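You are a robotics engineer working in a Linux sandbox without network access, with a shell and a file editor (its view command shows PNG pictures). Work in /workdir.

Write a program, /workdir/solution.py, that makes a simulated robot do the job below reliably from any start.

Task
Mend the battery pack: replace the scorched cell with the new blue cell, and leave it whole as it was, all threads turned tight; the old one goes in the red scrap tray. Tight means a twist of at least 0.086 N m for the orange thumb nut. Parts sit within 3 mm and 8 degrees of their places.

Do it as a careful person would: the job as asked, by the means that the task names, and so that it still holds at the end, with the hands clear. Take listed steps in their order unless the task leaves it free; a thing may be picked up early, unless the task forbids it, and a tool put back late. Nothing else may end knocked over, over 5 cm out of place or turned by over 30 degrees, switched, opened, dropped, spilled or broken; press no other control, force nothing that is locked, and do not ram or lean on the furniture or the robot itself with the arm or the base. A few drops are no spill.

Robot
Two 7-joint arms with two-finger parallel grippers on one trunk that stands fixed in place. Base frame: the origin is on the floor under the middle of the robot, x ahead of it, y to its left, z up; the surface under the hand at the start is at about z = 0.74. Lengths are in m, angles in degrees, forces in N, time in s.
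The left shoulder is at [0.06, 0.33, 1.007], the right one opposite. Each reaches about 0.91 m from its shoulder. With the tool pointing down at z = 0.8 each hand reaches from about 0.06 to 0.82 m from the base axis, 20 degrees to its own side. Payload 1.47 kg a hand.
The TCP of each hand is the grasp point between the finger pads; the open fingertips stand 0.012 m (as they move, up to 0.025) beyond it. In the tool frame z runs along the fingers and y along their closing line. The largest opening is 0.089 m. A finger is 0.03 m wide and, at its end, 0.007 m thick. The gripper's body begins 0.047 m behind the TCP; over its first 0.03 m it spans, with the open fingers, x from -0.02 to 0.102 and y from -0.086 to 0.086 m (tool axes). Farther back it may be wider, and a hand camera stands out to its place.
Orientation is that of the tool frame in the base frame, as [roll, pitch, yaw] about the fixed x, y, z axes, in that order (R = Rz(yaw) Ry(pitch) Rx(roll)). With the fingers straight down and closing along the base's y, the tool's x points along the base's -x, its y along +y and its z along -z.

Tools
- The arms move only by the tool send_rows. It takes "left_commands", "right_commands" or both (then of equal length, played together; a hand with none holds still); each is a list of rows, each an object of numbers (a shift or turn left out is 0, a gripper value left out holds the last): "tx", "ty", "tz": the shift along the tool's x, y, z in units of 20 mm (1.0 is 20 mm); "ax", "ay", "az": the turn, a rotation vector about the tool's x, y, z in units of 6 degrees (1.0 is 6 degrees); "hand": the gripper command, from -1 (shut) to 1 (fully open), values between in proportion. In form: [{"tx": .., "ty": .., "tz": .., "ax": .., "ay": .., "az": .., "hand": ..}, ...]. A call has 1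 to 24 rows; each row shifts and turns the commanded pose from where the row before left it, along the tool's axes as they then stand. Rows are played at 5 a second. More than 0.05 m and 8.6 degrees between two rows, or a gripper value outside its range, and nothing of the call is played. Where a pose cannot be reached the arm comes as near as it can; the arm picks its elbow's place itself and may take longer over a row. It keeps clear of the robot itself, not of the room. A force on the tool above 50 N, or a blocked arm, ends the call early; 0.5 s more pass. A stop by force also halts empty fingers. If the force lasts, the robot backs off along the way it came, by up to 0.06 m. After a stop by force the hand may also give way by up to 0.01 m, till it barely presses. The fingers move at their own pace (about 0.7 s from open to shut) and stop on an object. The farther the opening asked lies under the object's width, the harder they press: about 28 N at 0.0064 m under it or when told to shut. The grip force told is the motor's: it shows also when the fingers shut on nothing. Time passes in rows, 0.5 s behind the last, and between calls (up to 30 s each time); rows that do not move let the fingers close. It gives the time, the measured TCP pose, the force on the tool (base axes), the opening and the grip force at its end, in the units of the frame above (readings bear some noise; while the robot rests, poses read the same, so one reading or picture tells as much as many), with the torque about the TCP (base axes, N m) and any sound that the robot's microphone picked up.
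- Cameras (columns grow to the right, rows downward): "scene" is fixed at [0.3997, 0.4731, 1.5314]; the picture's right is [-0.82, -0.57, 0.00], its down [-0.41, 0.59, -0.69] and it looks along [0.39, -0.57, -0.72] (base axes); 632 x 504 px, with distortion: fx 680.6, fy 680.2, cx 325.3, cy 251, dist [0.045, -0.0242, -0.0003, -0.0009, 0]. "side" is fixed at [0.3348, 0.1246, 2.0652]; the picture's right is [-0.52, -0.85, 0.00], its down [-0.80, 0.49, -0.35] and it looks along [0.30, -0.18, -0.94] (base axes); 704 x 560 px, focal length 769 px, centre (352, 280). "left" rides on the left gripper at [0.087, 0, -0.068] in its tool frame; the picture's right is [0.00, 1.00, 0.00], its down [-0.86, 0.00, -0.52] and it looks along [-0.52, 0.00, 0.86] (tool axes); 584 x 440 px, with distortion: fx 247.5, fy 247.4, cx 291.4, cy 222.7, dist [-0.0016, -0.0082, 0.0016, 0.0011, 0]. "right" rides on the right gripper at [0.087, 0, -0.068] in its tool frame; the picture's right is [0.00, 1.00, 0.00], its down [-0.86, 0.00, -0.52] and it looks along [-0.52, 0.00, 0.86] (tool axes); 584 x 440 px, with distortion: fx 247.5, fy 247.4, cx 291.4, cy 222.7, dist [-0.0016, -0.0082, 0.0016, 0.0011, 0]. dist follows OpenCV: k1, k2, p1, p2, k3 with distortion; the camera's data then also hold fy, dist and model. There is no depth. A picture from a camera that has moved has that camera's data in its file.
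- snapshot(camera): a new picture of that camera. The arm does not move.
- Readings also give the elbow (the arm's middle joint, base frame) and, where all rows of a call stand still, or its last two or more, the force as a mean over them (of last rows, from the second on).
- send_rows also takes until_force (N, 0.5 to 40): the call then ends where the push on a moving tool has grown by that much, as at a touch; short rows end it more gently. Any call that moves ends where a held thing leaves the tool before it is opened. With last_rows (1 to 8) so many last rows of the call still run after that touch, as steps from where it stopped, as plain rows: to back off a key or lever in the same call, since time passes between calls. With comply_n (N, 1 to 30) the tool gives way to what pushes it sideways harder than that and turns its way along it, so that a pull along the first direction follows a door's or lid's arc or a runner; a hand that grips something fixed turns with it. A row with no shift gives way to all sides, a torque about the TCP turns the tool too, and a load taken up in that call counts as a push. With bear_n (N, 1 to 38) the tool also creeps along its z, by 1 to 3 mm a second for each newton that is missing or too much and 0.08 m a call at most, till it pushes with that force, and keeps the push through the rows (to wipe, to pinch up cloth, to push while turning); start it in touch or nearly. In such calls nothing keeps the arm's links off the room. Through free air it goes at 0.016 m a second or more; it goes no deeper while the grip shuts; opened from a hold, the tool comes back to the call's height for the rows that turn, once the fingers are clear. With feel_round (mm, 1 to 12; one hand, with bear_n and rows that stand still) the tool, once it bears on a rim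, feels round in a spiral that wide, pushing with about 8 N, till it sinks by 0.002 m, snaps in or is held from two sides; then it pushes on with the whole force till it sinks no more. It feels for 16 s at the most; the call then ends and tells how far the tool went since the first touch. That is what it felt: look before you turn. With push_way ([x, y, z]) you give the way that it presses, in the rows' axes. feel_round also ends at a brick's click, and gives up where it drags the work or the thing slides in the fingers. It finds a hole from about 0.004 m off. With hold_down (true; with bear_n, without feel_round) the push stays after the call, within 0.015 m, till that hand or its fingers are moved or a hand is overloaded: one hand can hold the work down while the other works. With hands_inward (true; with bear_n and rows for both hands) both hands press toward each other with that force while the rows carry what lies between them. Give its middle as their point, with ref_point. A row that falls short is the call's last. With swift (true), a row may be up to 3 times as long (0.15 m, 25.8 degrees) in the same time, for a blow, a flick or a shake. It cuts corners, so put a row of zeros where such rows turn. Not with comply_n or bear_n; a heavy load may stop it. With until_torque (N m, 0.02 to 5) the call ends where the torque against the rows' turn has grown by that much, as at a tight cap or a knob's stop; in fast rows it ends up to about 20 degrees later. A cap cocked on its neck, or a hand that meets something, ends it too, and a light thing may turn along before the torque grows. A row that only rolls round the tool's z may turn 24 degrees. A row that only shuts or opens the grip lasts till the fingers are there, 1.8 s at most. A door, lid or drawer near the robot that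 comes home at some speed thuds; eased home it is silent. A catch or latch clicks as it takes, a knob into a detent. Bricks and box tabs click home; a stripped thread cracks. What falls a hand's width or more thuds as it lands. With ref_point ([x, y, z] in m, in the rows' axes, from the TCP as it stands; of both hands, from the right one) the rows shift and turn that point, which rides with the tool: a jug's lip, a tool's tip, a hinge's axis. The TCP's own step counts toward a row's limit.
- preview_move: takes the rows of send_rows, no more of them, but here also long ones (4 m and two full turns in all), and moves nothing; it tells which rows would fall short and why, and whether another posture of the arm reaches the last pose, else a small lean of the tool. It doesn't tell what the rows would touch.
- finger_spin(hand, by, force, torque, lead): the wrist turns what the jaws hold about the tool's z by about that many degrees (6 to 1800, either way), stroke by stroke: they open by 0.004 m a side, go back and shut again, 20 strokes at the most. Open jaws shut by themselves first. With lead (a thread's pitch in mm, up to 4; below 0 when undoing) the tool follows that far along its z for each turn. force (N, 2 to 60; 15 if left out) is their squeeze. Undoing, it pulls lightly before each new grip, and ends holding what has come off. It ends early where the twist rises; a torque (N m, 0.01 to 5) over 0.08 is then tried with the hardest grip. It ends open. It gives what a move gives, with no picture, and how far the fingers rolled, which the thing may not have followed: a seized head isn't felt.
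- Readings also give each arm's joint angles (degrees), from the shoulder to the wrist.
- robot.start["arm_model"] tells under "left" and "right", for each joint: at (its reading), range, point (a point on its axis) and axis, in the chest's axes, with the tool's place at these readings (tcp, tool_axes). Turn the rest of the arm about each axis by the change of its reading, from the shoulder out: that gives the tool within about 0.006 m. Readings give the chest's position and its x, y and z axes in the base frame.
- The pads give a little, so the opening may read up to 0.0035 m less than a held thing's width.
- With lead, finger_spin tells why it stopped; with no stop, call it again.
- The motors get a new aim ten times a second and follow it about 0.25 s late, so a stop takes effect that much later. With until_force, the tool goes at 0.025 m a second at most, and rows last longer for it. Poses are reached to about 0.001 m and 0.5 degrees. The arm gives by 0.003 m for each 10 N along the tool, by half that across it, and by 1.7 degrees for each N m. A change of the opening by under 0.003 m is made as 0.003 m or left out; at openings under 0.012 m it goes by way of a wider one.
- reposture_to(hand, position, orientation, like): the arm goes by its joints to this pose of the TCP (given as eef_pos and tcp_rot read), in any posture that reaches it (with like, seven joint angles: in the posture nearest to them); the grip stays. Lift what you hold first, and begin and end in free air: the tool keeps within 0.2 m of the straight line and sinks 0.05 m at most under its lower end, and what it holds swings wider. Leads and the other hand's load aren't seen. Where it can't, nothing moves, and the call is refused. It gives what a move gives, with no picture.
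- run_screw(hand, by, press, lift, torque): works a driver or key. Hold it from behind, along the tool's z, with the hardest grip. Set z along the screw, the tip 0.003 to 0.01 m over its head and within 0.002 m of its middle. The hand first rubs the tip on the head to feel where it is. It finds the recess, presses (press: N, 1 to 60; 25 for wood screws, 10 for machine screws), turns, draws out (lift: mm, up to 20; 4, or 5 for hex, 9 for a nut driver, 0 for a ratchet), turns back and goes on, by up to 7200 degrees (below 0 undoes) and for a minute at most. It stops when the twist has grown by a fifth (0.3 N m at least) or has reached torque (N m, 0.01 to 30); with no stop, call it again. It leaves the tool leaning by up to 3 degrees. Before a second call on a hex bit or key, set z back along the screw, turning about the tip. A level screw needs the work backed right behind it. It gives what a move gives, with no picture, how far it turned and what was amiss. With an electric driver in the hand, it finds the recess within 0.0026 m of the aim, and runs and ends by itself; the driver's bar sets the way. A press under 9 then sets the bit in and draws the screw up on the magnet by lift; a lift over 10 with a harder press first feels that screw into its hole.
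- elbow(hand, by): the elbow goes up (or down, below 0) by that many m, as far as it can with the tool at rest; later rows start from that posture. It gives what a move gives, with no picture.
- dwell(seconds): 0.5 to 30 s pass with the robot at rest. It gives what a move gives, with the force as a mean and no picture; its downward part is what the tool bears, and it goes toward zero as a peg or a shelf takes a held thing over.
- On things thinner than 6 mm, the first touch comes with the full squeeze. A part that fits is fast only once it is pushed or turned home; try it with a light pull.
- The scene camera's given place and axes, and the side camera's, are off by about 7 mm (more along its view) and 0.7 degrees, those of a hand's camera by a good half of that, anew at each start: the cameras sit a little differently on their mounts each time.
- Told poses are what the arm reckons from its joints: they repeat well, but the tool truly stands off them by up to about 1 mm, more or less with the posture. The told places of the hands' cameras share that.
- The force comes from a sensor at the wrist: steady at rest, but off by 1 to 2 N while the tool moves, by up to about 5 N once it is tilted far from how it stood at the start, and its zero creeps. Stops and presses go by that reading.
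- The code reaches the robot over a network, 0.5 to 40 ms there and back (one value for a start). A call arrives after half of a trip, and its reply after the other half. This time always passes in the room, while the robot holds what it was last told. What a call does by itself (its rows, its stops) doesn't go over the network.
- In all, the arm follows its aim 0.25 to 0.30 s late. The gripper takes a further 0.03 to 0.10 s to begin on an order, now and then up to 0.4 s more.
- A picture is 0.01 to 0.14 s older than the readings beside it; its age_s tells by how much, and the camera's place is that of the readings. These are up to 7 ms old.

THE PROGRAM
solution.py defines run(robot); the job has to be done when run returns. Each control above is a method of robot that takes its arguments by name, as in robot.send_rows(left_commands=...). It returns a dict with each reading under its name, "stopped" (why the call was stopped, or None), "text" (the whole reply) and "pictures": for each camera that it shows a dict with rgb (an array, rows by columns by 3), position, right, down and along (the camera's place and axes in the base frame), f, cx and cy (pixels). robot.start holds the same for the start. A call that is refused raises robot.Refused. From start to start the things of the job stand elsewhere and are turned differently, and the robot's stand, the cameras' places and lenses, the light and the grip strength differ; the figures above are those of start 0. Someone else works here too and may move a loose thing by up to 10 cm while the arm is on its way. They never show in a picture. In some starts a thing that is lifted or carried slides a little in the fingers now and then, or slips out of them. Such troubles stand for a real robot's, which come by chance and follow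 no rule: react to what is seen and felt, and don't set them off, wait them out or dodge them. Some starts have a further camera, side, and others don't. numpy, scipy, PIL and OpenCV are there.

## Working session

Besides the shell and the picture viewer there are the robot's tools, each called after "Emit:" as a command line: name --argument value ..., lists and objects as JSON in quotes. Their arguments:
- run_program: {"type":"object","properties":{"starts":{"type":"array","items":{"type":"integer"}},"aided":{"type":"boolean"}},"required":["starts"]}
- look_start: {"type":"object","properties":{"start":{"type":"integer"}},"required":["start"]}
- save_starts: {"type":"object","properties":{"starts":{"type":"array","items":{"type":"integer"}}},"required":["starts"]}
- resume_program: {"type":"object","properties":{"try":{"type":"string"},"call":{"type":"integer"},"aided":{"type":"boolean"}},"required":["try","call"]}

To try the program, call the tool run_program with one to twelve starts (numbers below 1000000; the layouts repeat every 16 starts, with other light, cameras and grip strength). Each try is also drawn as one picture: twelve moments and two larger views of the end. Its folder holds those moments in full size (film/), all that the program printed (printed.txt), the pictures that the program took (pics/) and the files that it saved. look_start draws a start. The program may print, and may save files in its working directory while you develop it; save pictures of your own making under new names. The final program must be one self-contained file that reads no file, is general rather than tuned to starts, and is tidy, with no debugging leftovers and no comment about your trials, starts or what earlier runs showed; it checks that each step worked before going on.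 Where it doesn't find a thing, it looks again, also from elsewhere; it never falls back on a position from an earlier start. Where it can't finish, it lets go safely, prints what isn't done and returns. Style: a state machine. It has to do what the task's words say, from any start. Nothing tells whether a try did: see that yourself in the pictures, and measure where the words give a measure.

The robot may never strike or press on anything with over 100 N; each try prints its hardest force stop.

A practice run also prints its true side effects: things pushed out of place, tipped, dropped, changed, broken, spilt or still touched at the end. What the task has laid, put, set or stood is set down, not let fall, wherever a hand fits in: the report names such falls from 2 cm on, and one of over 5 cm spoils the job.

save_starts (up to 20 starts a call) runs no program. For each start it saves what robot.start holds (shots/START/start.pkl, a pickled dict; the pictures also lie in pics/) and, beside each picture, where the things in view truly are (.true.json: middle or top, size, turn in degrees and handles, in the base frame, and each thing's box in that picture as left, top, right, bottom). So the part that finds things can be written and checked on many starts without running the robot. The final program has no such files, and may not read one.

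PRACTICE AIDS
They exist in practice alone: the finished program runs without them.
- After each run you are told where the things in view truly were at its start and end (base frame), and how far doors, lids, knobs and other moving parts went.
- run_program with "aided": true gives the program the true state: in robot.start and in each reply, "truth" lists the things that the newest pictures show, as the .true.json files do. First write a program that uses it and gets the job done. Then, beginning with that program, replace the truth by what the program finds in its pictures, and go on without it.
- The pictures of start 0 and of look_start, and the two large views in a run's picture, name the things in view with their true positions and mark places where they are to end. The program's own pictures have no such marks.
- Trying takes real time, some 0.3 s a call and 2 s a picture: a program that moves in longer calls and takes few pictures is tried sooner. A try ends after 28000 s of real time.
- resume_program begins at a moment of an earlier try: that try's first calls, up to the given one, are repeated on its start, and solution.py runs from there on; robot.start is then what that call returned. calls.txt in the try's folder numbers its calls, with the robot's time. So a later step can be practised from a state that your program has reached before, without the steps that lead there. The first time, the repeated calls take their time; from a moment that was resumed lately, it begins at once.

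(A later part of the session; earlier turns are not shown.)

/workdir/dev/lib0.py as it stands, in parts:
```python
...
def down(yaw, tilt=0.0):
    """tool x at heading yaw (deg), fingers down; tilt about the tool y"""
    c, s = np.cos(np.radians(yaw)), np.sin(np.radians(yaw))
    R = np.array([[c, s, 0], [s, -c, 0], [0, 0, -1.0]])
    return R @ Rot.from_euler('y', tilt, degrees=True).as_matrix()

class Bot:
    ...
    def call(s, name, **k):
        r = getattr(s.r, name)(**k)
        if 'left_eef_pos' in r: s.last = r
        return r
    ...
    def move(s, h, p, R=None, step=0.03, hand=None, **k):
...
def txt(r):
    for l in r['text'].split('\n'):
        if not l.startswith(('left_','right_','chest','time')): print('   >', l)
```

```bash
cd /workdir; cat > dev/e2.py <<'E'
def run(robot):
    b = Bot(robot)
    h = 'right'
    def s(tag):
        L=b.last; print(tag, L['time'], L[h+'_eef_pos'], L[h+'_tcp_rot'], L[h+'_contact_force'], L[h+'_moment'], L[h+'_gripper_width'], L[h+'_joint angles'])
    def rows(rs, **k):
        return b.call('send_rows', right_commands=rs, **k)
    b.move(h, [0.55,-0.1,0.95], down(180), hand=-0.25); s('move')
    for i in range(3): rows([dict(tx=0.0)]); s('zero')
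    for i in range(2): b.call('dwell', seconds=1); s('dwell')
    for i in range(8): rows([dict(tx=0.01)]); s('x-0.2mm')
    for i in range(8): rows([dict(ty=0.025)]); s('y+0.5mm')
    for i in range(4): rows([dict(tz=0.05)]); s('z-1mm')
    for i in range(3):
        rows([dict(tx=1.0),dict(tx=1.0)]); s('x-40')
        rows([dict(tx=-1.0),dict(tx=-1.0)]); s('x+40')
    for i in range(3):
        r=rows([dict(az=3.75)]*8); s('az+180'); txt(r)
        r=rows([dict(az=-3.75)]*8); s('az-180'); txt(r)
    for i in range(6):
        rows([dict(az=3.75)]*2); s('az+45')
E
cat dev/lib0.py dev/e2.py > solution.py
```

```text
(no output)
```

Emit:
run_program --starts '[1]' --aided true

```text
start 1: the program ran to its end; ended at 48 s after 44 calls; force stops 0; side effects: none; picture: runs/004_start1/film.png
truly, at the start (base frame, m): cell holder middle [0.535, -0.096, 0.795], turned -56.0 degrees; blue cell middle [0.641, 0.099, 0.776], turned -23.0 degrees; pack cover middle [0.535, -0.096, 0.796], turned -56.0 degrees; orange thumb nut middle [0.497, -0.041, 0.846], turned -56.0 degrees; orange thumb nut middle [0.572, -0.151, 0.846], turned -56.0 degrees; red scrap tray top [0.662, -0.282, 0.744], turned -122.0 degrees; red scrap tray middle [0.662, -0.282, 0.752], turned -122.0 degrees; pack parts tray middle [0.657, 0.184, 0.748], turned -91.0 degrees
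truly, at the end (base frame, m): cell holder middle [0.535, -0.096, 0.795], turned -56.0 degrees; blue cell middle [0.641, 0.099, 0.776], turned -23.0 degrees; pack cover middle [0.535, -0.096, 0.796], turned -56.0 degrees; orange thumb nut middle [0.497, -0.041, 0.846], turned -56.0 degrees; orange thumb nut middle [0.572, -0.151, 0.846], turned -56.0 degrees; red scrap tray top [0.662, -0.282, 0.744], turned -122.0 degrees; red scrap tray middle [0.662, -0.282, 0.752], turned -122.0 degrees; pack parts tray middle [0.657, 0.184, 0.748], turned -91.0 degrees; battery pack leaflet middle [0.911, -0.119, 0.873], turned -87.0 degrees
0.0971, 0.9456] [-179.9, 0.1, -179.9] [0.2, -0.1, -0.1] [0.03, 0.03, 0.0] 0.0339 [137.8, -32.1, -97.8, 109.3, -34.3, 69.6, -128.2]
x+40 29.1 [0.5476, -0.0959, 0.9456] [-180.0, -0.1, -179.8] [0.1, 0.2, 0.1] [-0.03, 0.01, 0.0] 0.0339 [146.3, -36.9, -104.9, 100.1, -37.3, 73.1, -129.7]
az+180 31.3 [0.5481, -0.0962, 0.9461] [180.0, 0.0, -0.4] [-0.1, -0.2, 0.2] [0.03, -0.02, 0.0] 0.0339 [157.1, -23.9, -123.2, 101.4, -21.7, 66.5, 40.9]
   > right joints allow a turn about the tool's z of: [140.0, -240.0]
az-180 33.4 [0.5482, -0.097, 0.946] [179.8, 0.1, -179.7] [0.1, -0.2, 0.2] [0.05, 0.02, 0.0] 0.0339 [143.2, -49.6, -93.6, 98.9, -50.3, 81.3, -122.6]
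   > right joints allow a turn about the tool's z of: [320.0, -60.0]
az+180 35.8 [0.5485, -0.0962, 0.9465] [-180.0, 0.1, -0.2] [0.0, -0.1, 0.3] [0.01, -0.01, 0.0] 0.0339 [156.7, -24.3, -122.7, 101.1, -22.0, 66.8, 40.8]
   > right joints allow a turn about the tool's z of: [140.0, -240.0]
az-180 37.9 [0.5481, -0.0967, 0.9466] [-179.9, 0.1, -179.7] [0.0, 0.1, 0.1] [-0.01, 0.0, 0.0] 0.0339 [143.5, -50.0, -93.3, 98.6, -50.8, 82.0, -122.2]
   > right joints allow a turn about the tool's z of: [320.0, -60.0]
az+180 40.1 [0.5478, -0.0962, 0.9462] [180.0, 0.2, -0.1] [0.0, 0.2, 0.0] [-0.02, -0.01, -0.01] 0.0339 [156.7, -24.3, -122.6, 101.2, -22.0, 66.9, 40.8]
   > right joints allow a turn about the tool's z of: [140.0, -240.0]
az-180 42.3 [0.548, -0.0964, 0.9459] [-180.0, 0.1, -179.8] [-0.3, 0.0, -0.8] [-0.01, -0.05, 0.0] 0.0339 [143.5, -49.6, -93.7, 98.8, -50.3, 81.5, -122.3]
   > right joints allow a turn about the tool's z of: [320.0, -60.0]
az+45 43.3 [0.5482, -0.0964, 0.9462] [180.0, 0.0, 135.0] [-0.2, -0.2, -0.3] [0.01, -0.03, 0.0] 0.0339 [144.5, -42.8, -99.4, 99.3, -43.5, 76.9, -80.9]
az+45 44.3 [0.5482, -0.097, 0.9456] [-179.7, 0.2, 89.5] [0.3, -0.3, -0.2] [0.02, 0.03, 0.0] 0.0339 [147.4, -35.3, -106.9, 99.9, -35.5, 72.6, -40.3]
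az+45 45.4 [0.5482, -0.0965, 0.9461] [179.9, 0.1, 45.0] [-0.1, 0.1, 0.1] [0.0, -0.03, 0.0] 0.0339 [151.3, -28.9, -114.6, 100.8, -28.2, 68.9, -0.3]
az+45 46.4 [0.5484, -0.097, 0.9458] [-180.0, 0.2, -0.3] [0.1, -0.4, 0.2] [0.05, 0.01, -0.01] 0.0339 [157.0, -24.2, -123.2, 101.2, -21.8, 66.8, 40.7]
az+45 47.3 [0.5481, -0.0966, 0.9461] [-179.9, 0.2, -45.3] [-0.1, -0.1, 0.2] [0.01, -0.02, -0.01] 0.0339 [157.3, -23.6, -123.7, 101.5, -21.1, 66.3, 85.3]
az+45 48.3 [0.5483, -0.0966, 0.946] [-180.0, 0.0, -90.3] [-0.1, -0.2, 0.3] [0.03, -0.03, 0.0] 0.0339 [157.9, -23.4, -124.4, 101.4, -21.0, 66.3, 130.3]
```

```bash
cd /workdir; cat runs/004*/printed.txt
```

```text
move 2.2 [0.5495, -0.1007, 0.9496] [-179.9, -0.1, -179.9] [0.1, -0.2, -0.2] [0.02, -0.01, 0.01] 0.0339 [145.8, -36.7, -104.7, 99.6, -37.0, 73.8, -130.4]
zero 3.0 [0.5493, -0.1005, 0.9498] [180.0, 0.1, -179.9] [0.0, -0.1, 0.1] [0.02, -0.02, 0.0] 0.0339 [145.6, -36.6, -104.5, 99.9, -37.1, 73.5, -130.3]
zero 3.7 [0.5493, -0.1005, 0.9498] [180.0, 0.0, -179.9] [0.0, -0.2, 0.1] [0.03, -0.02, 0.0] 0.0339 [145.6, -36.6, -104.5, 99.9, -37.1, 73.5, -130.3]
zero 4.5 [0.5493, -0.1005, 0.9498] [180.0, 0.1, -179.9] [0.0, -0.2, 0.1] [0.02, -0.02, -0.01] 0.0339 [145.6, -36.6, -104.5, 99.9, -37.1, 73.5, -130.3]
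dwell 6.0 [0.5493, -0.1005, 0.9498] [180.0, 0.1, -179.9] [0.0, -0.1, 0.1] [0.02, -0.02, 0.0] 0.0339 [145.6, -36.6, -104.5, 99.9, -37.1, 73.5, -130.3]
dwell 7.6 [0.5493, -0.1005, 0.9498] [180.0, 0.1, -179.9] [0.0, -0.2, 0.0] [0.03, -0.02, 0.0] 0.0339 [145.6, -36.6, -104.5, 99.9, -37.1, 73.5, -130.3]
x-0.2mm 8.3 [0.5493, -0.1005, 0.9498] [180.0, 0.1, -179.9] [0.0, -0.2, 0.1] [0.03, -0.02, 0.0] 0.0339 [145.6, -36.6, -104.5, 99.9, -37.1, 73.5, -130.3]
x-0.2mm 9.1 [0.5493, -0.1005, 0.9498] [180.0, 0.1, -179.9] [-0.1, -0.2, 0.1] [0.03, -0.03, 0.0] 0.0339 [145.6, -36.6, -104.5, 99.9, -37.1, 73.5, -130.3]
x-0.2mm 9.9 [0.5493, -0.1005, 0.9498] [180.0, 0.1, -179.9] [-0.1, -0.1, 0.1] [0.02, -0.03, -0.01] 0.0339 [145.6, -36.6, -104.5, 99.9, -37.1, 73.5, -130.3]
x-0.2mm 10.6 [0.5493, -0.1005, 0.9498] [180.0, 0.1, -179.9] [0.0, -0.1, 0.0] [0.02, -0.01, 0.0] 0.0339 [145.6, -36.6, -104.5, 99.9, -37.1, 73.5, -130.3]
x-0.2mm 11.4 [0.5485, -0.1008, 0.9497] [180.0, 0.1, -179.9] [0.1, -0.2, -0.2] [0.05, 0.0, 0.0] 0.0339 [145.3, -36.5, -104.3, 100.1, -37.0, 73.4, -130.3]
x-0.2mm 12.2 [0.5486, -0.1008, 0.9497] [180.0, 0.1, -179.9] [0.1, -0.3, 0.0] [0.05, 0.0, 0.0] 0.0339 [145.3, -36.5, -104.3, 100.1, -37.0, 73.4, -130.3]
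x-0.2mm 12.9 [0.5485, -0.1007, 0.9497] [180.0, 0.0, -179.9] [0.2, -0.2, -0.1] [0.04, 0.02, 0.01] 0.0339 [145.3, -36.5, -104.3, 100.1, -37.0, 73.4, -130.3]
x-0.2mm 13.7 [0.5485, -0.1008, 0.9497] [180.0, 0.1, -179.9] [0.1, -0.1, 0.0] [0.03, 0.01, 0.01] 0.0339 [145.3, -36.5, -104.3, 100.1, -37.0, 73.4, -130.3]
y+0.5mm 14.5 [0.5481, -0.0998, 0.9496] [180.0, 0.1, -179.8] [0.0, 0.0, 0.0] [0.01, -0.01, -0.01] 0.0339 [145.5, -36.5, -104.3, 100.1, -37.0, 73.4, -130.1]
y+0.5mm 15.2 [0.5481, -0.0999, 0.9495] [180.0, 0.0, -179.9] [0.0, 0.0, 0.0] [0.01, -0.01, -0.01] 0.0339 [145.5, -36.5, -104.3, 100.1, -37.0, 73.4, -130.1]
y+0.5mm 16.0 [0.5479, -0.0988, 0.9495] [180.0, 0.1, -179.8] [0.2, -0.1, 0.1] [0.02, 0.03, 0.01] 0.0339 [145.6, -36.5, -104.3, 100.0, -37.1, 73.4, -130.0]
y+0.5mm 16.8 [0.5479, -0.0989, 0.9495] [180.0, 0.0, -179.9] [0.2, 0.0, 0.1] [0.01, 0.03, 0.0] 0.0339 [145.6, -36.5, -104.3, 100.0, -37.0, 73.4, -130.0]
y+0.5mm 17.5 [0.5476, -0.0978, 0.9494] [180.0, 0.1, -179.8] [0.1, -0.1, 0.1] [0.01, 0.0, 0.0] 0.0339 [145.8, -36.6, -104.4, 100.0, -37.1, 73.5, -129.9]
y+0.5mm 18.3 [0.5476, -0.0979, 0.9494] [180.0, 0.0, -179.9] [0.0, -0.1, 0.2] [0.01, -0.01, 0.0] 0.0339 [145.8, -36.6, -104.4, 100.0, -37.1, 73.5, -129.9]
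y+0.5mm 19.1 [0.5484, -0.0966, 0.9498] [180.0, 0.0, -179.9] [0.0, -0.1, -0.1] [0.03, -0.01, 0.0] 0.0339 [146.2, -36.7, -104.6, 99.6, -37.2, 73.6, -129.8]
y+0.5mm 19.8 [0.5483, -0.0965, 0.9497] [180.0, 0.0, -179.8] [0.0, -0.1, -0.1] [0.03, 0.0, 0.0] 0.0339 [146.2, -36.7, -104.6, 99.7, -37.2, 73.6, -129.8]
z-1mm 20.6 [0.5483, -0.0966, 0.9497] [180.0, 0.1, -179.9] [0.0, -0.2, 0.0] [0.04, 0.01, 0.0] 0.0339 [146.2, -36.7, -104.6, 99.7, -37.2, 73.6, -129.8]
z-1mm 21.4 [0.5483, -0.0965, 0.9484] [180.0, 0.0, -179.8] [-0.1, -0.1, 0.0] [0.02, -0.02, 0.0] 0.0339 [146.2, -36.8, -104.6, 99.8, -37.2, 73.4, -129.8]
z-1mm 22.1 [0.5484, -0.0965, 0.9474] [180.0, 0.0, -179.8] [0.1, 0.1, 0.1] [-0.01, 0.0, 0.0] 0.0339 [146.2, -36.8, -104.7, 99.9, -37.3, 73.3, -129.7]
z-1mm 22.9 [0.5483, -0.0965, 0.9463] [180.0, 0.0, -179.9] [-0.1, -0.2, 0.0] [0.02, -0.03, 0.01] 0.0339 [146.2, -36.9, -104.8, 100.0, -37.4, 73.2, -129.7]
x-40 23.9 [0.508, -0.0973, 0.9457] [180.0, 0.1, -180.0] [0.3, -0.5, 0.3] [0.07, 0.05, 0.0] 0.0339 [137.5, -32.8, -97.1, 109.3, -35.1, 70.0, -127.6]
x+40 25.0 [0.5479, -0.0963, 0.9458] [180.0, 0.0, -179.8] [-0.2, -0.2, 0.1] [0.04, -0.03, 0.0] 0.0339 [146.0, -37.4, -104.3, 100.0, -37.9, 73.5, -129.3]
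x-40 26.1 [0.5078, -0.0964, 0.9455] [180.0, 0.1, -179.9] [0.0, -0.4, 0.2] [0.07, 0.0, 0.0] 0.0339 [137.8, -32.3, -97.6, 109.3, -34.5, 69.7, -127.9]
x+40 27.0 [0.548, -0.0962, 0.946] [-180.0, -0.1, -179.8] [0.0, 0.0, 0.1] [0.01, 0.0, 0.01] 0.0339 [146.2, -37.1, -104.7, 100.0, -37.5, 73.3, -129.7]
x-40 28.1 [0.5084, -0.0971, 0.9456] [-179.9, 0.1, -179.9] [0.2, -0.1, -0.1] [0.03, 0.03, 0.0] 0.0339 [137.8, -32.1, -97.8, 109.3, -34.3, 69.6, -128.2]
x+40 29.1 [0.5476, -0.0959, 0.9456] [-180.0, -0.1, -179.8] [0.1, 0.2, 0.1] [-0.03, 0.01, 0.0] 0.0339 [146.3, -36.9, -104.9, 100.1, -37.3, 73.1, -129.7]
az+180 31.3 [0.5481, -0.0962, 0.9461] [180.0, 0.0, -0.4] [-0.1, -0.2, 0.2] [0.03, -0.02, 0.0] 0.0339 [157.1, -23.9, -123.2, 101.4, -21.7, 66.5, 40.9]
   > right joints allow a turn about the tool's z of: [140.0, -240.0]
az-180 33.4 [0.5482, -0.097, 0.946] [179.8, 0.1, -179.7] [0.1, -0.2, 0.2] [0.05, 0.02, 0.0] 0.0339 [143.2, -49.6, -93.6, 98.9, -50.3, 81.3, -122.6]
   > right joints allow a turn about the tool's z of: [320.0, -60.0]
az+180 35.8 [0.5485, -0.0962, 0.9465] [-180.0, 0.1, -0.2] [0.0, -0.1, 0.3] [0.01, -0.01, 0.0] 0.0339 [156.7, -24.3, -122.7, 101.1, -22.0, 66.8, 40.8]
   > right joints allow a turn about the tool's z of: [140.0, -240.0]
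az-180 37.9 [0.5481, -0.0967, 0.9466] [-179.9, 0.1, -179.7] [0.0, 0.1, 0.1] [-0.01, 0.0, 0.0] 0.0339 [143.5, -50.0, -93.3, 98.6, -50.8, 82.0, -122.2]
   > right joints allow a turn about the tool's z of: [320.0, -60.0]
az+180 40.1 [0.5478, -0.0962, 0.9462] [180.0, 0.2, -0.1] [0.0, 0.2, 0.0] [-0.02, -0.01, -0.01] 0.0339 [156.7, -24.3, -122.6, 101.2, -22.0, 66.9, 40.8]
   > right joints allow a turn about the tool's z of: [140.0, -240.0]
az-180 42.3 [0.548, -0.0964, 0.9459] [-180.0, 0.1, -179.8] [-0.3, 0.0, -0.8] [-0.01, -0.05, 0.0] 0.0339 [143.5, -49.6, -93.7, 98.8, -50.3, 81.5, -122.3]
   > right joints allow a turn about the tool's z of: [320.0, -60.0]
az+45 43.3 [0.5482, -0.0964, 0.9462] [180.0, 0.0, 135.0] [-0.2, -0.2, -0.3] [0.01, -0.03, 0.0] 0.0339 [144.5, -42.8, -99.4, 99.3, -43.5, 76.9, -80.9]
az+45 44.3 [0.5482, -0.097, 0.9456] [-179.7, 0.2, 89.5] [0.3, -0.3, -0.2] [0.02, 0.03, 0.0] 0.0339 [147.4, -35.3, -106.9, 99.9, -35.5, 72.6, -40.3]
az+45 45.4 [0.5482, -0.0965, 0.9461] [179.9, 0.1, 45.0] [-0.1, 0.1, 0.1] [0.0, -0.03, 0.0] 0.0339 [151.3, -28.9, -114.6, 100.8, -28.2, 68.9, -0.3]
az+45 46.4 [0.5484, -0.097, 0.9458] [-180.0, 0.2, -0.3] [0.1, -0.4, 0.2] [0.05, 0.01, -0.01] 0.0339 [157.0, -24.2, -123.2, 101.2, -21.8, 66.8, 40.7]
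az+45 47.3 [0.5481, -0.0966, 0.9461] [-179.9, 0.2, -45.3] [-0.1, -0.1, 0.2] [0.01, -0.02, -0.01] 0.0339 [157.3, -23.6, -123.7, 101.5, -21.1, 66.3, 85.3]
az+45 48.3 [0.5483, -0.0966, 0.946] [-180.0, 0.0, -90.3] [-0.1, -0.2, 0.3] [0.03, -0.03, 0.0] 0.0339 [157.9, -23.4, -124.4, 101.4, -21.0, 66.3, 130.3]
```

```bash
cd /workdir; cat > dev/lib1.py <<'E'
import numpy as np, cv2, pickle, time
from scipy.spatial.transform import Rotation as Rot
np.set_printoptions(precision=4, suppress=True, linewidth=160)
Z = np.array([0, 0, 1.0])
def down(yaw, tilt=0.0):
    c, s = np.cos(np.radians(yaw)), np.sin(np.radians(yaw))
    R = np.array([[c, s, 0], [s, -c, 0], [0, 0, -1.0]])
    return R @ Rot.from_euler('y', tilt, degrees=True).as_matrix()
def tip(w): return 0.012 + np.sqrt(0.055**2 - (w/2-0.009)**2) - 0.04204
def hcmd(w): return float(np.clip(w / 0.0889 * 2 - 1, -1, 1))
def unit(a): return np.array([np.cos(np.radians(a)), np.sin(np.radians(a)), 0])
class Arm:
    def __init__(s, bot, h):
        s.b = bot; s.h = h; s.sync()
    def get(s, k): return s.b.last[s.h + '_' + k]
    def pose(s):
        return np.array(s.get('eef_pos')), Rot.from_euler('xyz', s.get('tcp_rot'), degrees=True).as_matrix()
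    def sync(s): s.p, s.R = s.pose()
    def show(s, tag=''):
        L = s.b.last
        print(tag, 't', L['time'], s.h[0], s.get('eef_pos'), s.get('tcp_rot'), 'err', (s.pose()[0]-s.p)*1000, 'F', L.get(s.h+'_mean force', s.get('contact_force')), 'M', s.get('moment'), 'w', s.get('gripper_width'), s.get('grip_force'), 'q7', s.get('joint angles')[6], L['stopped'] or '')
        for l in L['text'].split('\n'):
            if not l.startswith(('left','right','chest','time')): print('   >', l)
    def plan(s, p, R=None, step=0.03, rv=None, turn=8.0):
        p = np.array(p, float)
        if rv is None: rv = Rot.from_matrix(s.R.T @ (s.R if R is None else R)).as_rotvec(degrees=True)
        n = max(1, int(np.ceil(np.linalg.norm(p - s.p) / step)), int(np.ceil(np.linalg.norm(rv) / turn)))
        out = []; dR = Rot.from_rotvec(rv / n, degrees=True).as_matrix()
        for i in range(n):
            t = s.R.T @ (p - s.p) / n / 0.02; a = rv / n / 6
            out.append(dict(tx=float(t[0]), ty=float(t[1]), tz=float(t[2]), ax=float(a[0]), ay=float(a[1]), az=float(a[2])))
            s.R = s.R @ dR
        s.p = p
        return out
    def send(s, rows, **k):
        for i in range(0, len(rows), 24):
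            r = s.b.call('send_rows', **{s.h + '_commands': rows[i:i+24]}, **k)
            if r['stopped']:
                s.sync(); break
        return r
    def move(s, p, R=None, step=0.03, w=None, free=True, **k):
        rows = s.plan(p, R, step)
        if w is not None: rows[0]['hand'] = hcmd(w)
        r = s.send(rows, **k)
        if free: s.blend()
        return r
    def blend(s, g=0.4):
        p, R = s.pose()
        if np.linalg.norm(p - s.p) > 0.0012: g = 1.0
        s.p = s.p + g * (p - s.p)
        s.R = s.R @ Rot.from_rotvec(g * Rot.from_matrix(s.R.T @ R).as_rotvec()).as_matrix()
    def roll_rows(s, deg, dz=0.0):
        n = int(np.ceil(abs(deg) / 23.9))
        s.R = s.R @ Rot.from_euler('z', deg, degrees=True).as_matrix()
        s.p = s.p + s.R[:, 2] * dz
        return [dict(az=deg / n / 6, tz=dz / n / 0.02) for _ in range(n)]
    def grip(s, w): return s.send([dict(hand=hcmd(w))])
    def still(s): return s.send([dict(tx=0.0)]*3)
class Bot:
    def __init__(s, robot):
        s.r = robot; s.last = robot.start; s.n = 0
        s.L = Arm(s, 'left'); s.R = Arm(s, 'right')
    def call(s, name, **k):
        r = getattr(s.r, name)(**k)
        if 'left_eef_pos' in r: s.last = r
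        return r
    def snap(s, cam, tag=''):
        r = s.call('snapshot', camera=cam)
        d = dict(r); d['tag'] = tag; d['state'] = {k: v for k, v in s.last.items() if k != 'pictures'}
        pickle.dump(d, open(f'snap{s.n:02d}_{tag}.pkl', 'wb')); s.n += 1
        return r
def tr(r, names=('holder','nut','cover','cell','board','bar','plate','')):
    for t in r['truth']:
        if any(n in t['name'] for n in names) and not any(n in t['name'] for n in ('leaflet','shirt','tray')): print('    ', t['name'], t.get('centre'), t.get('size'), t.get('yaw'), t.get('tilt'), {k:v for k,v in t.items() if k not in ('name','centre','size','yaw','tilt','foot_top_z')} or '')
def things(r, name): return [t for t in r['truth'] if name in t['name']]
E
cat > dev/e3.py <<'E'
def run(robot):
    b = Bot(robot); a = b.R
    H = things(robot.start,'holder')[0]
    c = np.array(H['centre']); yaw = H['yaw']; u = unit(yaw)
    b.L.move([0.35,0.3,1.05])
    n = c + 0.067*u
    a.move([n[0], n[1], 0.92], down(180), w=0.032)
    a.send(a.roll_rows(250)); a.blend()
    a.move([n[0], n[1], 0.864], down(-70), step=0.01); a.show()
    b.snap('right','a')
    for i in range(16):
        a.grip(0.014); a.show('grip')
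        a.send(a.roll_rows(-240, -0.0008*240/360)); a.show('turn')
        a.send(a.plan(a.p+Z*0.003, step=0.001)+[dict(tx=0.0)]*3); a.show('pull')
        print([(t['centre'],t['yaw'],t['tilt']) for t in things(b.last,'nut')+things(b.last,'holder')])
        if b.last['right_mean force'][2] > -0.7: break
        a.send(a.plan(a.p-Z*0.003, step=0.001)+[dict(hand=hcmd(0.03))]+a.roll_rows(240))
    tr(b.snap('right','b'))
E
cat dev/lib1.py dev/e3.py > solution.py
```

```text
(no output)
```

Emit:
run_program --starts '[7]' --aided true

```text
start 7: the program ran to its end; ended at 153 s after 65 calls; force stops 0; side effects: bp nut1 is still touched; picture: runs/005_start7/film.png
truly, at the start (base frame, m): cell holder middle [0.516, -0.059, 0.795], turned -91.0 degrees; blue cell middle [0.568, 0.15, 0.776], turned 28.0 degrees; pack cover middle [0.516, -0.059, 0.796], turned -91.0 degrees; orange thumb nut middle [0.517, 0.008, 0.846], turned -91.0 degrees; orange thumb nut middle [0.515, -0.126, 0.846], turned -91.0 degrees; red scrap tray top [0.62, -0.245, 0.744], turned -113.0 degrees; pack parts tray middle [0.609, 0.222, 0.748], turned -90.0 degrees; red scrap tray middle [0.62, -0.245, 0.752], turned -113.0 degrees
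truly, at the end (base frame, m): cell holder middle [0.515, -0.06, 0.795], turned -91.0 degrees; blue cell middle [0.568, 0.15, 0.776], turned 28.0 degrees; pack cover middle [0.515, -0.06, 0.796], turned -91.0 degrees; orange thumb nut middle [0.517, 0.007, 0.846], turned -91.0 degrees; orange thumb nut middle [0.514, -0.127, 0.853], turned -119.0 degrees; red scrap tray top [0.62, -0.245, 0.744], turned -113.0 degrees; red scrap tray middle [0.62, -0.245, 0.752], turned -113.0 degrees; battery pack leaflet middle [0.858, -0.015, 0.873], turned -95.0 degrees; pack parts tray middle [0.609, 0.222, 0.748], turned -90.0 degrees; orange workshop t-shirt middle [0.609, -0.538, 0.776], its own corners (two of the hem, then the upper outer ends) [[0.614, -0.458, 0.742], [0.632, -0.534, 0.741], [0.511, -0.555, 0.741], [0.682, -0.478, 0.743]], the middle of its top edge [0.557, -0.629, 0.742], 17% lying open
180.0, 0.5, 170.3] err [ 1.1985 -1.4577 -5.64  ] F [1.8, -2.6, -0.3] M [0.01, -0.04, 0.0] w 0.0172 10.6 q7 -166.9 
pull t 122.5 r [0.5155, -0.1271, 0.8667] [-179.9, 0.3, 170.1] err [ 0.7985 -1.0577 -6.74  ] F [0.25, -2.6, -1.18] M [-0.01, -0.08, -0.01] w 0.0172 10.6 q7 -166.5 
[([0.517, 0.006, 0.846], -91.0, 0), ([0.514, -0.127, 0.854], -102.0, 0), ([0.515, -0.061, 0.795], -91.0, 0)]
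grip t 128.0 r [0.5142, -0.1256, 0.8637] [180.0, 0.2, -70.1] err [-0.5015  0.4423 -6.74  ] F [-0.79, -0.59, -0.4] M [0.06, -0.01, -0.01] w 0.0172 10.5 q7 52.1 
turn t 130.8 r [0.5159, -0.1274, 0.8642] [-179.8, 0.3, 170.1] err [ 1.1983 -1.357  -6.7733] F [1.5, -2.9, -0.4] M [0.02, 0.01, 0.0] w 0.0172 11.0 q7 -167.0 
pull t 132.7 r [0.5151, -0.127, 0.8664] [-180.0, 0.1, 170.2] err [ 0.3983 -0.957  -7.5733] F [1.05, -2.68, -1.23] M [0.01, -0.06, 0.0] w 0.0172 11.1 q7 -165.2 
[([0.517, 0.007, 0.846], -91.0, 0), ([0.513, -0.127, 0.854], 129.0, 0), ([0.515, -0.06, 0.795], -91.0, 0)]
grip t 138.3 r [0.5145, -0.1264, 0.8638] [-180.0, 0.1, -70.1] err [-0.2017 -0.357  -7.1733] F [-1.74, -0.57, -0.23] M [0.01, 0.03, -0.01] w 0.0172 10.5 q7 52.7 
turn t 141.1 r [0.5157, -0.1273, 0.8643] [-179.9, 0.4, 170.4] err [ 0.998  -1.2563 -7.2067] F [1.3, -2.6, -0.1] M [0.01, -0.07, 0.0] w 0.0172 11.4 q7 -165.4 
pull t 143.0 r [0.5154, -0.1267, 0.8665] [-179.9, 0.2, 170.4] err [ 0.698  -0.6563 -8.0067] F [0.32, -2.75, -1.27] M [-0.02, -0.07, 0.0] w 0.0172 11.0 q7 -165.2 
[([0.517, 0.007, 0.846], -91.0, 0), ([0.514, -0.127, 0.854], 2.0, 1), ([0.516, -0.06, 0.795], -91.0, 0)]
grip t 148.0 r [0.5145, -0.1259, 0.864] [-180.0, -0.1, -70.1] err [-0.202   0.1437 -7.5067] F [-0.28, -0.45, 0.1] M [0.03, -0.01, -0.01] w 0.0172 10.7 q7 52.7 
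turn t 150.7 r [0.5155, -0.1272, 0.8644] [180.0, 0.2, 170.3] err [ 0.7978 -1.1556 -7.64  ] F [2.6, -3.4, 0.7] M [-0.01, -0.04, -0.01] w 0.0172 10.7 q7 -165.8 
pull t 152.7 r [0.5154, -0.1269, 0.8661] [-179.9, 0.2, 170.2] err [ 0.6978 -0.8556 -8.94  ] F [0.95, -2.42, -0.27] M [-0.02, -0.03, 0.0] w 0.0172 10.6 q7 -165.4 
[([0.517, 0.007, 0.846], -91.0, 0), ([0.514, -0.127, 0.853], -119.0, 0), ([0.515, -0.06, 0.795], -91.0, 0)]
     cell holder [0.515, -0.06, 0.795] [0.172, 0.072, 0.111] -91.0 0 
     blue cell [0.568, 0.15, 0.776] [0.018, 0.018, 0.065] 28.0 0 
     pack cover [0.515, -0.06, 0.796] [0.156, 0.039, 0.08] -91.0 0 
     orange thumb nut [0.517, 0.007, 0.846] [0.018, 0.018, 0.02] -91.0 0 
     orange thumb nut [0.514, -0.127, 0.853] [0.018, 0.018, 0.02] -119.0 0
```

```bash
cd /workdir; head -42 runs/005*/printed.txt | cut -c1-200
```

```text
 t 8.5 r [0.5145, -0.1261, 0.8641] [180.0, 0.2, -70.0] err [-0.1984 -0.0661  0.06  ] F [-0.3, 0.1, -0.1] M [-0.02, -0.05, -0.01] w 0.0316 0.1 q7 52.2 
grip t 10.1 r [0.5147, -0.1262, 0.8639] [180.0, 0.2, -70.1] err [ 0.0016 -0.1661 -0.14  ] F [0.21, 0.12, -0.06] M [-0.02, -0.03, -0.01] w 0.0176 13.4 q7 52.2 
turn t 12.8 r [0.5143, -0.1256, 0.8644] [-179.9, 0.2, 170.2] err [-0.3987  0.4346 -0.1733] F [0.6, 1.6, 0.3] M [0.02, 0.0, 0.01] w 0.0176 13.4 q7 -166.2 
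pull t 14.8 r [0.5143, -0.1254, 0.8648] [-179.8, 0.1, 170.0] err [-0.3987  0.6346 -2.7733] F [0.05, 0.4, -4.89] M [0.0, 0.05, 0.0] w 0.0176 14.0 q7 -166.0 
[([0.517, 0.008, 0.846], -91.0, 0), ([0.514, -0.126, 0.847], 149.0, 0), ([0.516, -0.059, 0.796], -91.0, 0)]
grip t 19.7 r [0.515, -0.1259, 0.8633] [-179.7, -0.2, -69.7] err [ 0.3013  0.1346 -1.2733] F [1.17, 0.38, 0.16] M [0.02, -0.03, -0.01] w 0.0172 10.5 q7 52.0 
turn t 22.5 r [0.5155, -0.1263, 0.8638] [-179.8, 0.2, 170.3] err [ 0.8011 -0.2647 -1.3067] F [1.1, 0.3, -0.1] M [-0.09, -0.05, 0.0] w 0.0172 10.7 q7 -166.5 
pull t 24.4 r [0.5144, -0.1261, 0.8647] [-179.9, 0.1, 170.1] err [-0.2989 -0.0647 -3.4067] F [-0.04, 0.18, -4.62] M [-0.04, 0.07, 0.0] w 0.0172 10.6 q7 -166.3 
[([0.517, 0.008, 0.846], -91.0, 0), ([0.514, -0.126, 0.848], 27.0, 0), ([0.515, -0.059, 0.796], -91.0, 0)]
grip t 29.3 r [0.5146, -0.1259, 0.8634] [-179.9, -0.1, -70.0] err [-0.0989  0.1353 -1.7067] F [-0.13, -0.12, 0.39] M [-0.06, 0.09, 0.0] w 0.0172 10.8 q7 52.2 
turn t 32.2 r [0.5151, -0.1271, 0.8638] [180.0, 0.2, 170.5] err [ 0.4008 -1.064  -1.84  ] F [1.6, -1.5, -0.1] M [-0.01, -0.01, 0.01] w 0.0172 11.2 q7 -167.0 
pull t 34.2 r [0.5144, -0.126, 0.8652] [-179.8, 0.1, 170.2] err [-0.2992  0.036  -3.44  ] F [-0.37, -1.05, -3.86] M [-0.07, 0.0, 0.0] w 0.0172 10.7 q7 -166.5 
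[([0.517, 0.008, 0.846], -91.0, 0), ([0.513, -0.126, 0.849], -92.0, 0), ([0.515, -0.06, 0.796], -91.0, 0)]
grip t 39.1 r [0.5144, -0.1268, 0.8639] [-179.9, 0.2, -69.7] err [-0.2992 -0.764  -1.74  ] F [-0.91, -0.38, 0.03] M [-0.03, -0.02, -0.01] w 0.0176 12.4 q7 51.6 
turn t 41.9 r [0.5155, -0.1272, 0.8644] [179.9, 0.2, 170.3] err [ 0.8006 -1.1633 -1.7733] F [0.9, -2.7, 0.0] M [-0.08, -0.08, 0.0] w 0.0176 12.7 q7 -167.4 
pull t 43.8 r [0.5141, -0.1264, 0.8652] [-179.9, -0.1, 170.3] err [-0.5994 -0.3633 -3.9733] F [-0.36, -1.37, -3.07] M [-0.06, 0.08, 0.0] w 0.0176 13.3 q7 -165.3 
[([0.517, 0.007, 0.846], -91.0, 0), ([0.514, -0.126, 0.849], 147.0, 0), ([0.515, -0.06, 0.796], -91.0, 0)]
grip t 48.7 r [0.5143, -0.1257, 0.8639] [-180.0, -0.1, -69.9] err [-0.3994  0.3367 -2.2733] F [-1.33, -0.07, 0.14] M [0.03, 0.0, -0.02] w 0.0172 11.0 q7 52.6 
turn t 51.5 r [0.5153, -0.1274, 0.8643] [180.0, 0.4, 170.1] err [ 0.6003 -1.3626 -2.4067] F [1.9, -1.8, 0.2] M [-0.12, -0.07, -0.02] w 0.0172 11.1 q7 -165.2 
pull t 53.5 r [0.5148, -0.1264, 0.8653] [-180.0, 0.2, 169.9] err [ 0.1003 -0.3626 -4.4067] F [-0.68, -2.4, -2.07] M [-0.06, -0.01, 0.01] w 0.0172 10.7 q7 -164.8 
[([0.517, 0.008, 0.846], -91.0, 0), ([0.513, -0.126, 0.85], 26.0, 0), ([0.515, -0.06, 0.796], -91.0, 0)]
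grip t 58.4 r [0.5148, -0.1263, 0.8635] [-179.9, 0.1, -70.1] err [ 0.1003 -0.2626 -3.2067] F [-0.37, -0.53, -0.09] M [-0.07, -0.05, 0.0] w 0.0172 10.5 q7 52.5 
turn t 61.1 r [0.5153, -0.1274, 0.864] [-179.9, 0.2, 170.5] err [ 0.6001 -1.3619 -3.24  ] F [0.1, -3.2, 0.5] M [-0.05, -0.06, -0.02] w 0.0172 10.9 q7 -165.9 
pull t 63.1 r [0.5149, -0.1266, 0.865] [-179.8, 0.1, 170.3] err [ 0.2001 -0.5619 -5.24  ] F [-0.52, -1.34, -3.77] M [-0.11, 0.0, -0.01] w 0.0172 11.0 q7 -165.5 
[([0.517, 0.007, 0.846], -91.0, 0), ([0.514, -0.127, 0.85], -93.0, 0), ([0.515, -0.06, 0.796], -91.0, 0)]
grip t 68.1 r [0.5141, -0.1265, 0.8637] [-180.0, 0.1, -70.1] err [-0.5999 -0.4619 -3.54  ] F [-1.2, -0.66, 0.41] M [0.03, -0.03, 0.0] w 0.0172 10.6 q7 52.5 
turn t 70.9 r [0.5155, -0.1276, 0.8639] [-179.7, 0.2, 170.2] err [ 0.7998 -1.5612 -3.8733] F [1.5, -2.6, 0.0] M [0.01, -0.11, -0.01] w 0.0172 11.2 q7 -165.9 
pull t 72.8 r [0.5143, -0.1265, 0.8649] [-179.6, 0.0, 170.1] err [-0.4002 -0.4612 -5.8733] F [-0.23, -1.35, -3.37] M [-0.05, 0.01, 0.01] w 0.0172 10.4 q7 -165.3 
[([0.517, 0.007, 0.846], -91.0, 0), ([0.513, -0.127, 0.851], 146.0, 0), ([0.515, -0.06, 0.796], -91.0, 0)]
grip t 77.9 r [0.5143, -0.126, 0.8637] [-180.0, 0.1, -70.1] err [-0.4002  0.0388 -4.0733] F [-0.79, 0.09, 0.03] M [0.01, 0.0, -0.01] w 0.0172 11.1 q7 52.5 
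turn t 80.6 r [0.5158, -0.1275, 0.8644] [-180.0, 0.4, 170.3] err [ 1.0995 -1.4605 -3.9067] F [2.3, -1.6, 1.3] M [-0.01, -0.01, -0.01] w 0.0172 10.5 q7 -166.2 
pull t 82.6 r [0.5147, -0.1267, 0.8652] [-179.8, 0.2, 170.1] err [-0.0005 -0.6605 -6.1067] F [-0.44, -2.21, -2.46] M [-0.09, 0.04, -0.01] w 0.0172 11.0 q7 -165.5 
[([0.517, 0.007, 0.846], -91.0, 0), ([0.513, -0.127, 0.851], 26.0, 0), ([0.515, -0.06, 0.796], -91.0, 0)]
grip t 87.5 r [0.5143, -0.1266, 0.8638] [179.9, 0.0, -70.0] err [-0.4005 -0.5605 -4.5067] F [-1.19, -0.81, 0.17] M [-0.01, 0.05, -0.02] w 0.0172 10.5 q7 52.4 
turn t 90.5 r [0.5153, -0.1276, 0.8638] [-179.9, 0.1, 170.2] err [ 0.5993 -1.5598 -5.04  ] F [1.2, -2.5, -0.2] M [-0.15, -0.04, -0.02] w 0.0172 10.4 q7 -166.3 
pull t 92.4 r [0.515, -0.1262, 0.8656] [-179.9, 0.0, 170.1] err [ 0.2993 -0.1598 -6.24  ] F [-0.61, -2.5, -2.57] M [-0.07, 0.01, -0.01] w 0.0172 10.4 q7 -166.0 
[([0.517, 0.007, 0.846], -91.0, 1), ([0.514, -0.126, 0.852], -94.0, 1), ([0.515, -0.06, 0.796], -91.0, 1)]
grip t 97.9 r [0.5139, -0.1261, 0.8634] [-180.0, -0.1, -70.0] err [-0.8007 -0.0598 -5.44  ] F [-1.37, -0.42, -0.05] M [0.02, -0.03, -0.01] w 0.0172 10.5 q7 52.4 
turn t 100.9 r [0.516, -0.1273, 0.8643] [-180.0, 0.0, 170.3] err [ 1.299  -1.2591 -5.0733] F [0.5, -2.7, 0.3] M [-0.07, -0.04, 0.0] w 0.0172 10.6 q7 -166.6 
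pull t 102.8 r [0.515, -0.1271, 0.8665] [180.0, -0.2, 170.2] err [ 0.299  -1.0591 -5.8733] F [0.3, -2.5, -1.0] M [-0.05, -0.05, -0.01] w 0.0172 10.9 q7 -166.3 
[([0.517, 0.006, 0.846], -91.0, 0), ([0.514, -0.127, 0.854], 147.0, 0), ([0.515, -0.061, 0.795], -91.0, 0)]
grip t 107.8 r [0.5142, -0.1259, 0.8639] [179.9, -0.1, -69.8] err [-0.501   0.1409 -5.4733] F [-1.65, -0.58, -0.02] M [0.03, -0.02, -0.01] w 0.0172 10.5 q7 52.2 
```

```bash
cd /workdir; cat > dev/e4.py <<'E'
def run(robot):
    b = Bot(robot); a = b.R
    H = things(robot.start,'holder')[0]
    c = np.array(H['centre']); yaw = H['yaw']; u = unit(yaw)
    a.move(a.p+Z*0.03, step=0.003); a.show('lift')
    tr(b.snap('right','a'))
    hz = 0.8638-0.843
    a.move([0.42,-0.16,a.p[2]]); 
    a.move([0.42,-0.16,0.74+hz+0.008]); a.show()
    a.move(a.p-Z*0.015, step=0.002, until_force=2.0); a.show('down')
    a.grip(0.035); a.move(a.p+Z*0.04); tr(b.snap('right','b'))
    a.move([a.p[0],a.p[1],0.92])
    n = c - 0.067*u
    a.move([n[0], n[1], 0.92], down(170), w=0.032)
    a.send(a.roll_rows(260)); a.blend()
    a.move([n[0], n[1], 0.864], down(-90), step=0.01); a.show()
    for i in range(13):
        a.send([dict(hand=hcmd(0.014))]+a.roll_rows(-240, -0.001*240/360)); a.show('turn')
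        print([(t['centre'],t['yaw'],t['tilt']) for t in things(b.last,'nut')+things(b.last,'holder')])
        if i==12: break
        a.send([dict(hand=hcmd(0.03))]+a.roll_rows(240)); a.show('back')
    a.move(a.p+Z*0.03, step=0.003); a.show('lift')
    tr(b.snap('right','c'))
    a.move([0.42,-0.11,a.p[2]], down(180)); 
    a.move([0.42,-0.11,0.74+hz+0.012]); a.show()
    a.move(a.p-Z*0.02, step=0.002, until_force=2.0); a.show('down')
    a.grip(0.035); a.move(a.p+Z*0.04); tr(b.snap('right','d'))
    a.move([a.p[0],a.p[1],0.92])
    H = things(b.last,'holder')[0]
    c = np.array(H['centre']); yaw = H['yaw']; u = unit(yaw)
    a.move([c[0],c[1],0.92], down(yaw+180), w=0.06); tr(b.snap('right','e'))
    a.move([c[0],c[1],0.83], step=0.01); a.show(); b.snap('right','f')
    a.grip(0.03); a.show('grip')
    for i in range(5):
        a.move(a.p+Z*0.022, step=0.004); a.show('lift')
    tr(b.snap('right','g'))
    a.move([0.42,0.02,a.p[2]], down(90)); 
    a.move([0.42,0.02,0.83-0.016+0.008]); a.show()
    a.move(a.p-Z*0.02, step=0.002, until_force=3.0); a.show('down')
    a.grip(0.06); a.move(a.p+Z*0.1); tr(b.snap('right','h'))
    a.move([c[0],c[1],0.92], down(yaw+180), w=0.06); tr(b.snap('right','i'))
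    a.move([c[0],c[1],0.87], down(yaw+270), w=0.0889); tr(b.snap('right','j'))
    a.move([c[0]-0.03,c[1],0.82], down(yaw+270), w=0.0889); tr(b.snap('right','k'))
E
cat dev/lib1.py dev/e4.py > solution.py
```

```text
(no output)
```

Emit:
resume_program --try "runs/005_start7" --call 65 --aided true

```text
start 7: the program ran to its end; ended at 294 s after 69 calls; force stops 0; side effects: bp bar is still touched; picture: runs/006_start7/film.png
truly, at the start (base frame, m): cell holder middle [0.516, -0.059, 0.795], turned -91.0 degrees; blue cell middle [0.568, 0.15, 0.776], turned 28.0 degrees; pack cover middle [0.516, -0.059, 0.796], turned -91.0 degrees; orange thumb nut middle [0.517, 0.008, 0.846], turned -91.0 degrees; orange thumb nut middle [0.515, -0.126, 0.846], turned -91.0 degrees; red scrap tray top [0.62, -0.245, 0.744], turned -113.0 degrees; pack parts tray middle [0.609, 0.222, 0.748], turned -90.0 degrees; red scrap tray middle [0.62, -0.245, 0.752], turned -113.0 degrees
truly, at the end (base frame, m): cell holder middle [0.515, -0.06, 0.795], turned -91.0 degrees; blue cell middle [0.515, -0.014, 0.788], turned -91.0 degrees; blue cell middle [0.515, -0.037, 0.788], turned -91.0 degrees; blue cell middle [0.515, -0.06, 0.788], turned -90.0 degrees; blue cell middle [0.568, 0.15, 0.776], turned 28.0 degrees; blue cell middle [0.514, -0.106, 0.788], turned -91.0 degrees; contact board middle [0.514, -0.059, 0.826], turned -91.0 degrees; pack cover middle [0.421, 0.019, 0.78], turned -90.0 degrees; orange thumb nut middle [0.42, -0.111, 0.75], turned -179.0 degrees; orange thumb nut middle [0.419, -0.16, 0.75], turned -119.0 degrees; scorched cell middle [0.514, -0.082, 0.789], turned -90.0 degrees; red scrap tray top [0.62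, -0.245, 0.744], turned -113.0 degrees; red scrap tray middle [0.62, -0.245, 0.752], turned -113.0 degrees; pack parts tray middle [0.609, 0.222, 0.748], turned -90.0 degrees; battery pack leaflet middle [0.858, -0.015, 0.873], turned -95.0 degrees
0.014, 0.788] [0.018, 0.018, 0.065] -91.0 0 
     blue cell [0.515, -0.037, 0.788] [0.018, 0.018, 0.065] -91.0 0 
     blue cell [0.515, -0.06, 0.788] [0.018, 0.018, 0.065] -90.0 0 
     blue cell [0.568, 0.15, 0.776] [0.018, 0.018, 0.065] 28.0 0 
     contact board [0.514, -0.061, 0.826] [0.148, 0.026, 0.01] -90.0 0 
     pack cover [0.421, 0.019, 0.78] [0.156, 0.039, 0.08] -90.0 0 
     orange thumb nut [0.42, -0.111, 0.75] [0.018, 0.018, 0.02] -179.0 0 
     orange thumb nut [0.419, -0.16, 0.75] [0.018, 0.018, 0.02] -119.0 0 
     cell holder [0.515, -0.06, 0.795] [0.172, 0.072, 0.111] -91.0 0 
     blue cell [0.568, 0.15, 0.776] [0.018, 0.018, 0.065] 28.0 0 
     contact board [0.514, -0.061, 0.826] [0.148, 0.026, 0.01] -90.0 0 
     pack cover [0.421, 0.019, 0.78] [0.156, 0.039, 0.08] -90.0 0 
     orange thumb nut [0.42, -0.111, 0.75] [0.018, 0.018, 0.02] -179.0 0 
     orange thumb nut [0.419, -0.16, 0.75] [0.018, 0.018, 0.02] -119.0 0 
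     cell holder [0.515, -0.06, 0.795] [0.172, 0.072, 0.111] -91.0 0 
     blue cell [0.515, -0.014, 0.788] [0.018, 0.018, 0.065] -91.0 0 
     blue cell [0.515, -0.037, 0.788] [0.018, 0.018, 0.065] -91.0 0 
     blue cell [0.515, -0.06, 0.788] [0.018, 0.018, 0.065] -90.0 0 
     blue cell [0.568, 0.15, 0.776] [0.018, 0.018, 0.065] 28.0 0 
     blue cell [0.514, -0.106, 0.788] [0.018, 0.018, 0.065] -91.0 0 
     contact board [0.514, -0.061, 0.826] [0.148, 0.026, 0.01] -90.0 0 
     pack cover [0.421, 0.019, 0.78] [0.156, 0.039, 0.08] -90.0 0 
     orange thumb nut [0.42, -0.111, 0.75] [0.018, 0.018, 0.02] -179.0 0 
     orange thumb nut [0.419, -0.16, 0.75] [0.018, 0.018, 0.02] -119.0 0 
     scorched cell [0.514, -0.083, 0.788] [0.018, 0.018, 0.065] -90.0 0 
     cell holder [0.515, -0.06, 0.795] [0.172, 0.072, 0.111] -91.0 0 
     blue cell [0.515, -0.014, 0.788] [0.018, 0.018, 0.065] -91.0 0 
     blue cell [0.515, -0.037, 0.788] [0.018, 0.018, 0.065] -91.0 0 
     blue cell [0.515, -0.06, 0.788] [0.018, 0.018, 0.065] -90.0 0 
     blue cell [0.568, 0.15, 0.776] [0.018, 0.018, 0.065] 28.0 0 
     blue cell [0.514, -0.106, 0.788] [0.018, 0.018, 0.065] -91.0 0 
     contact board [0.514, -0.059, 0.826] [0.148, 0.026, 0.01] -91.0 3 
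     pack cover [0.421, 0.019, 0.78] [0.156, 0.039, 0.08] -90.0 0 
     orange thumb nut [0.42, -0.111, 0.75] [0.018, 0.018, 0.02] -179.0 0 
     orange thumb nut [0.419, -0.16, 0.75] [0.018, 0.018, 0.02] -119.0 0 
     scorched cell [0.514, -0.082, 0.789] [0.018, 0.018, 0.065] -90.0 1
```

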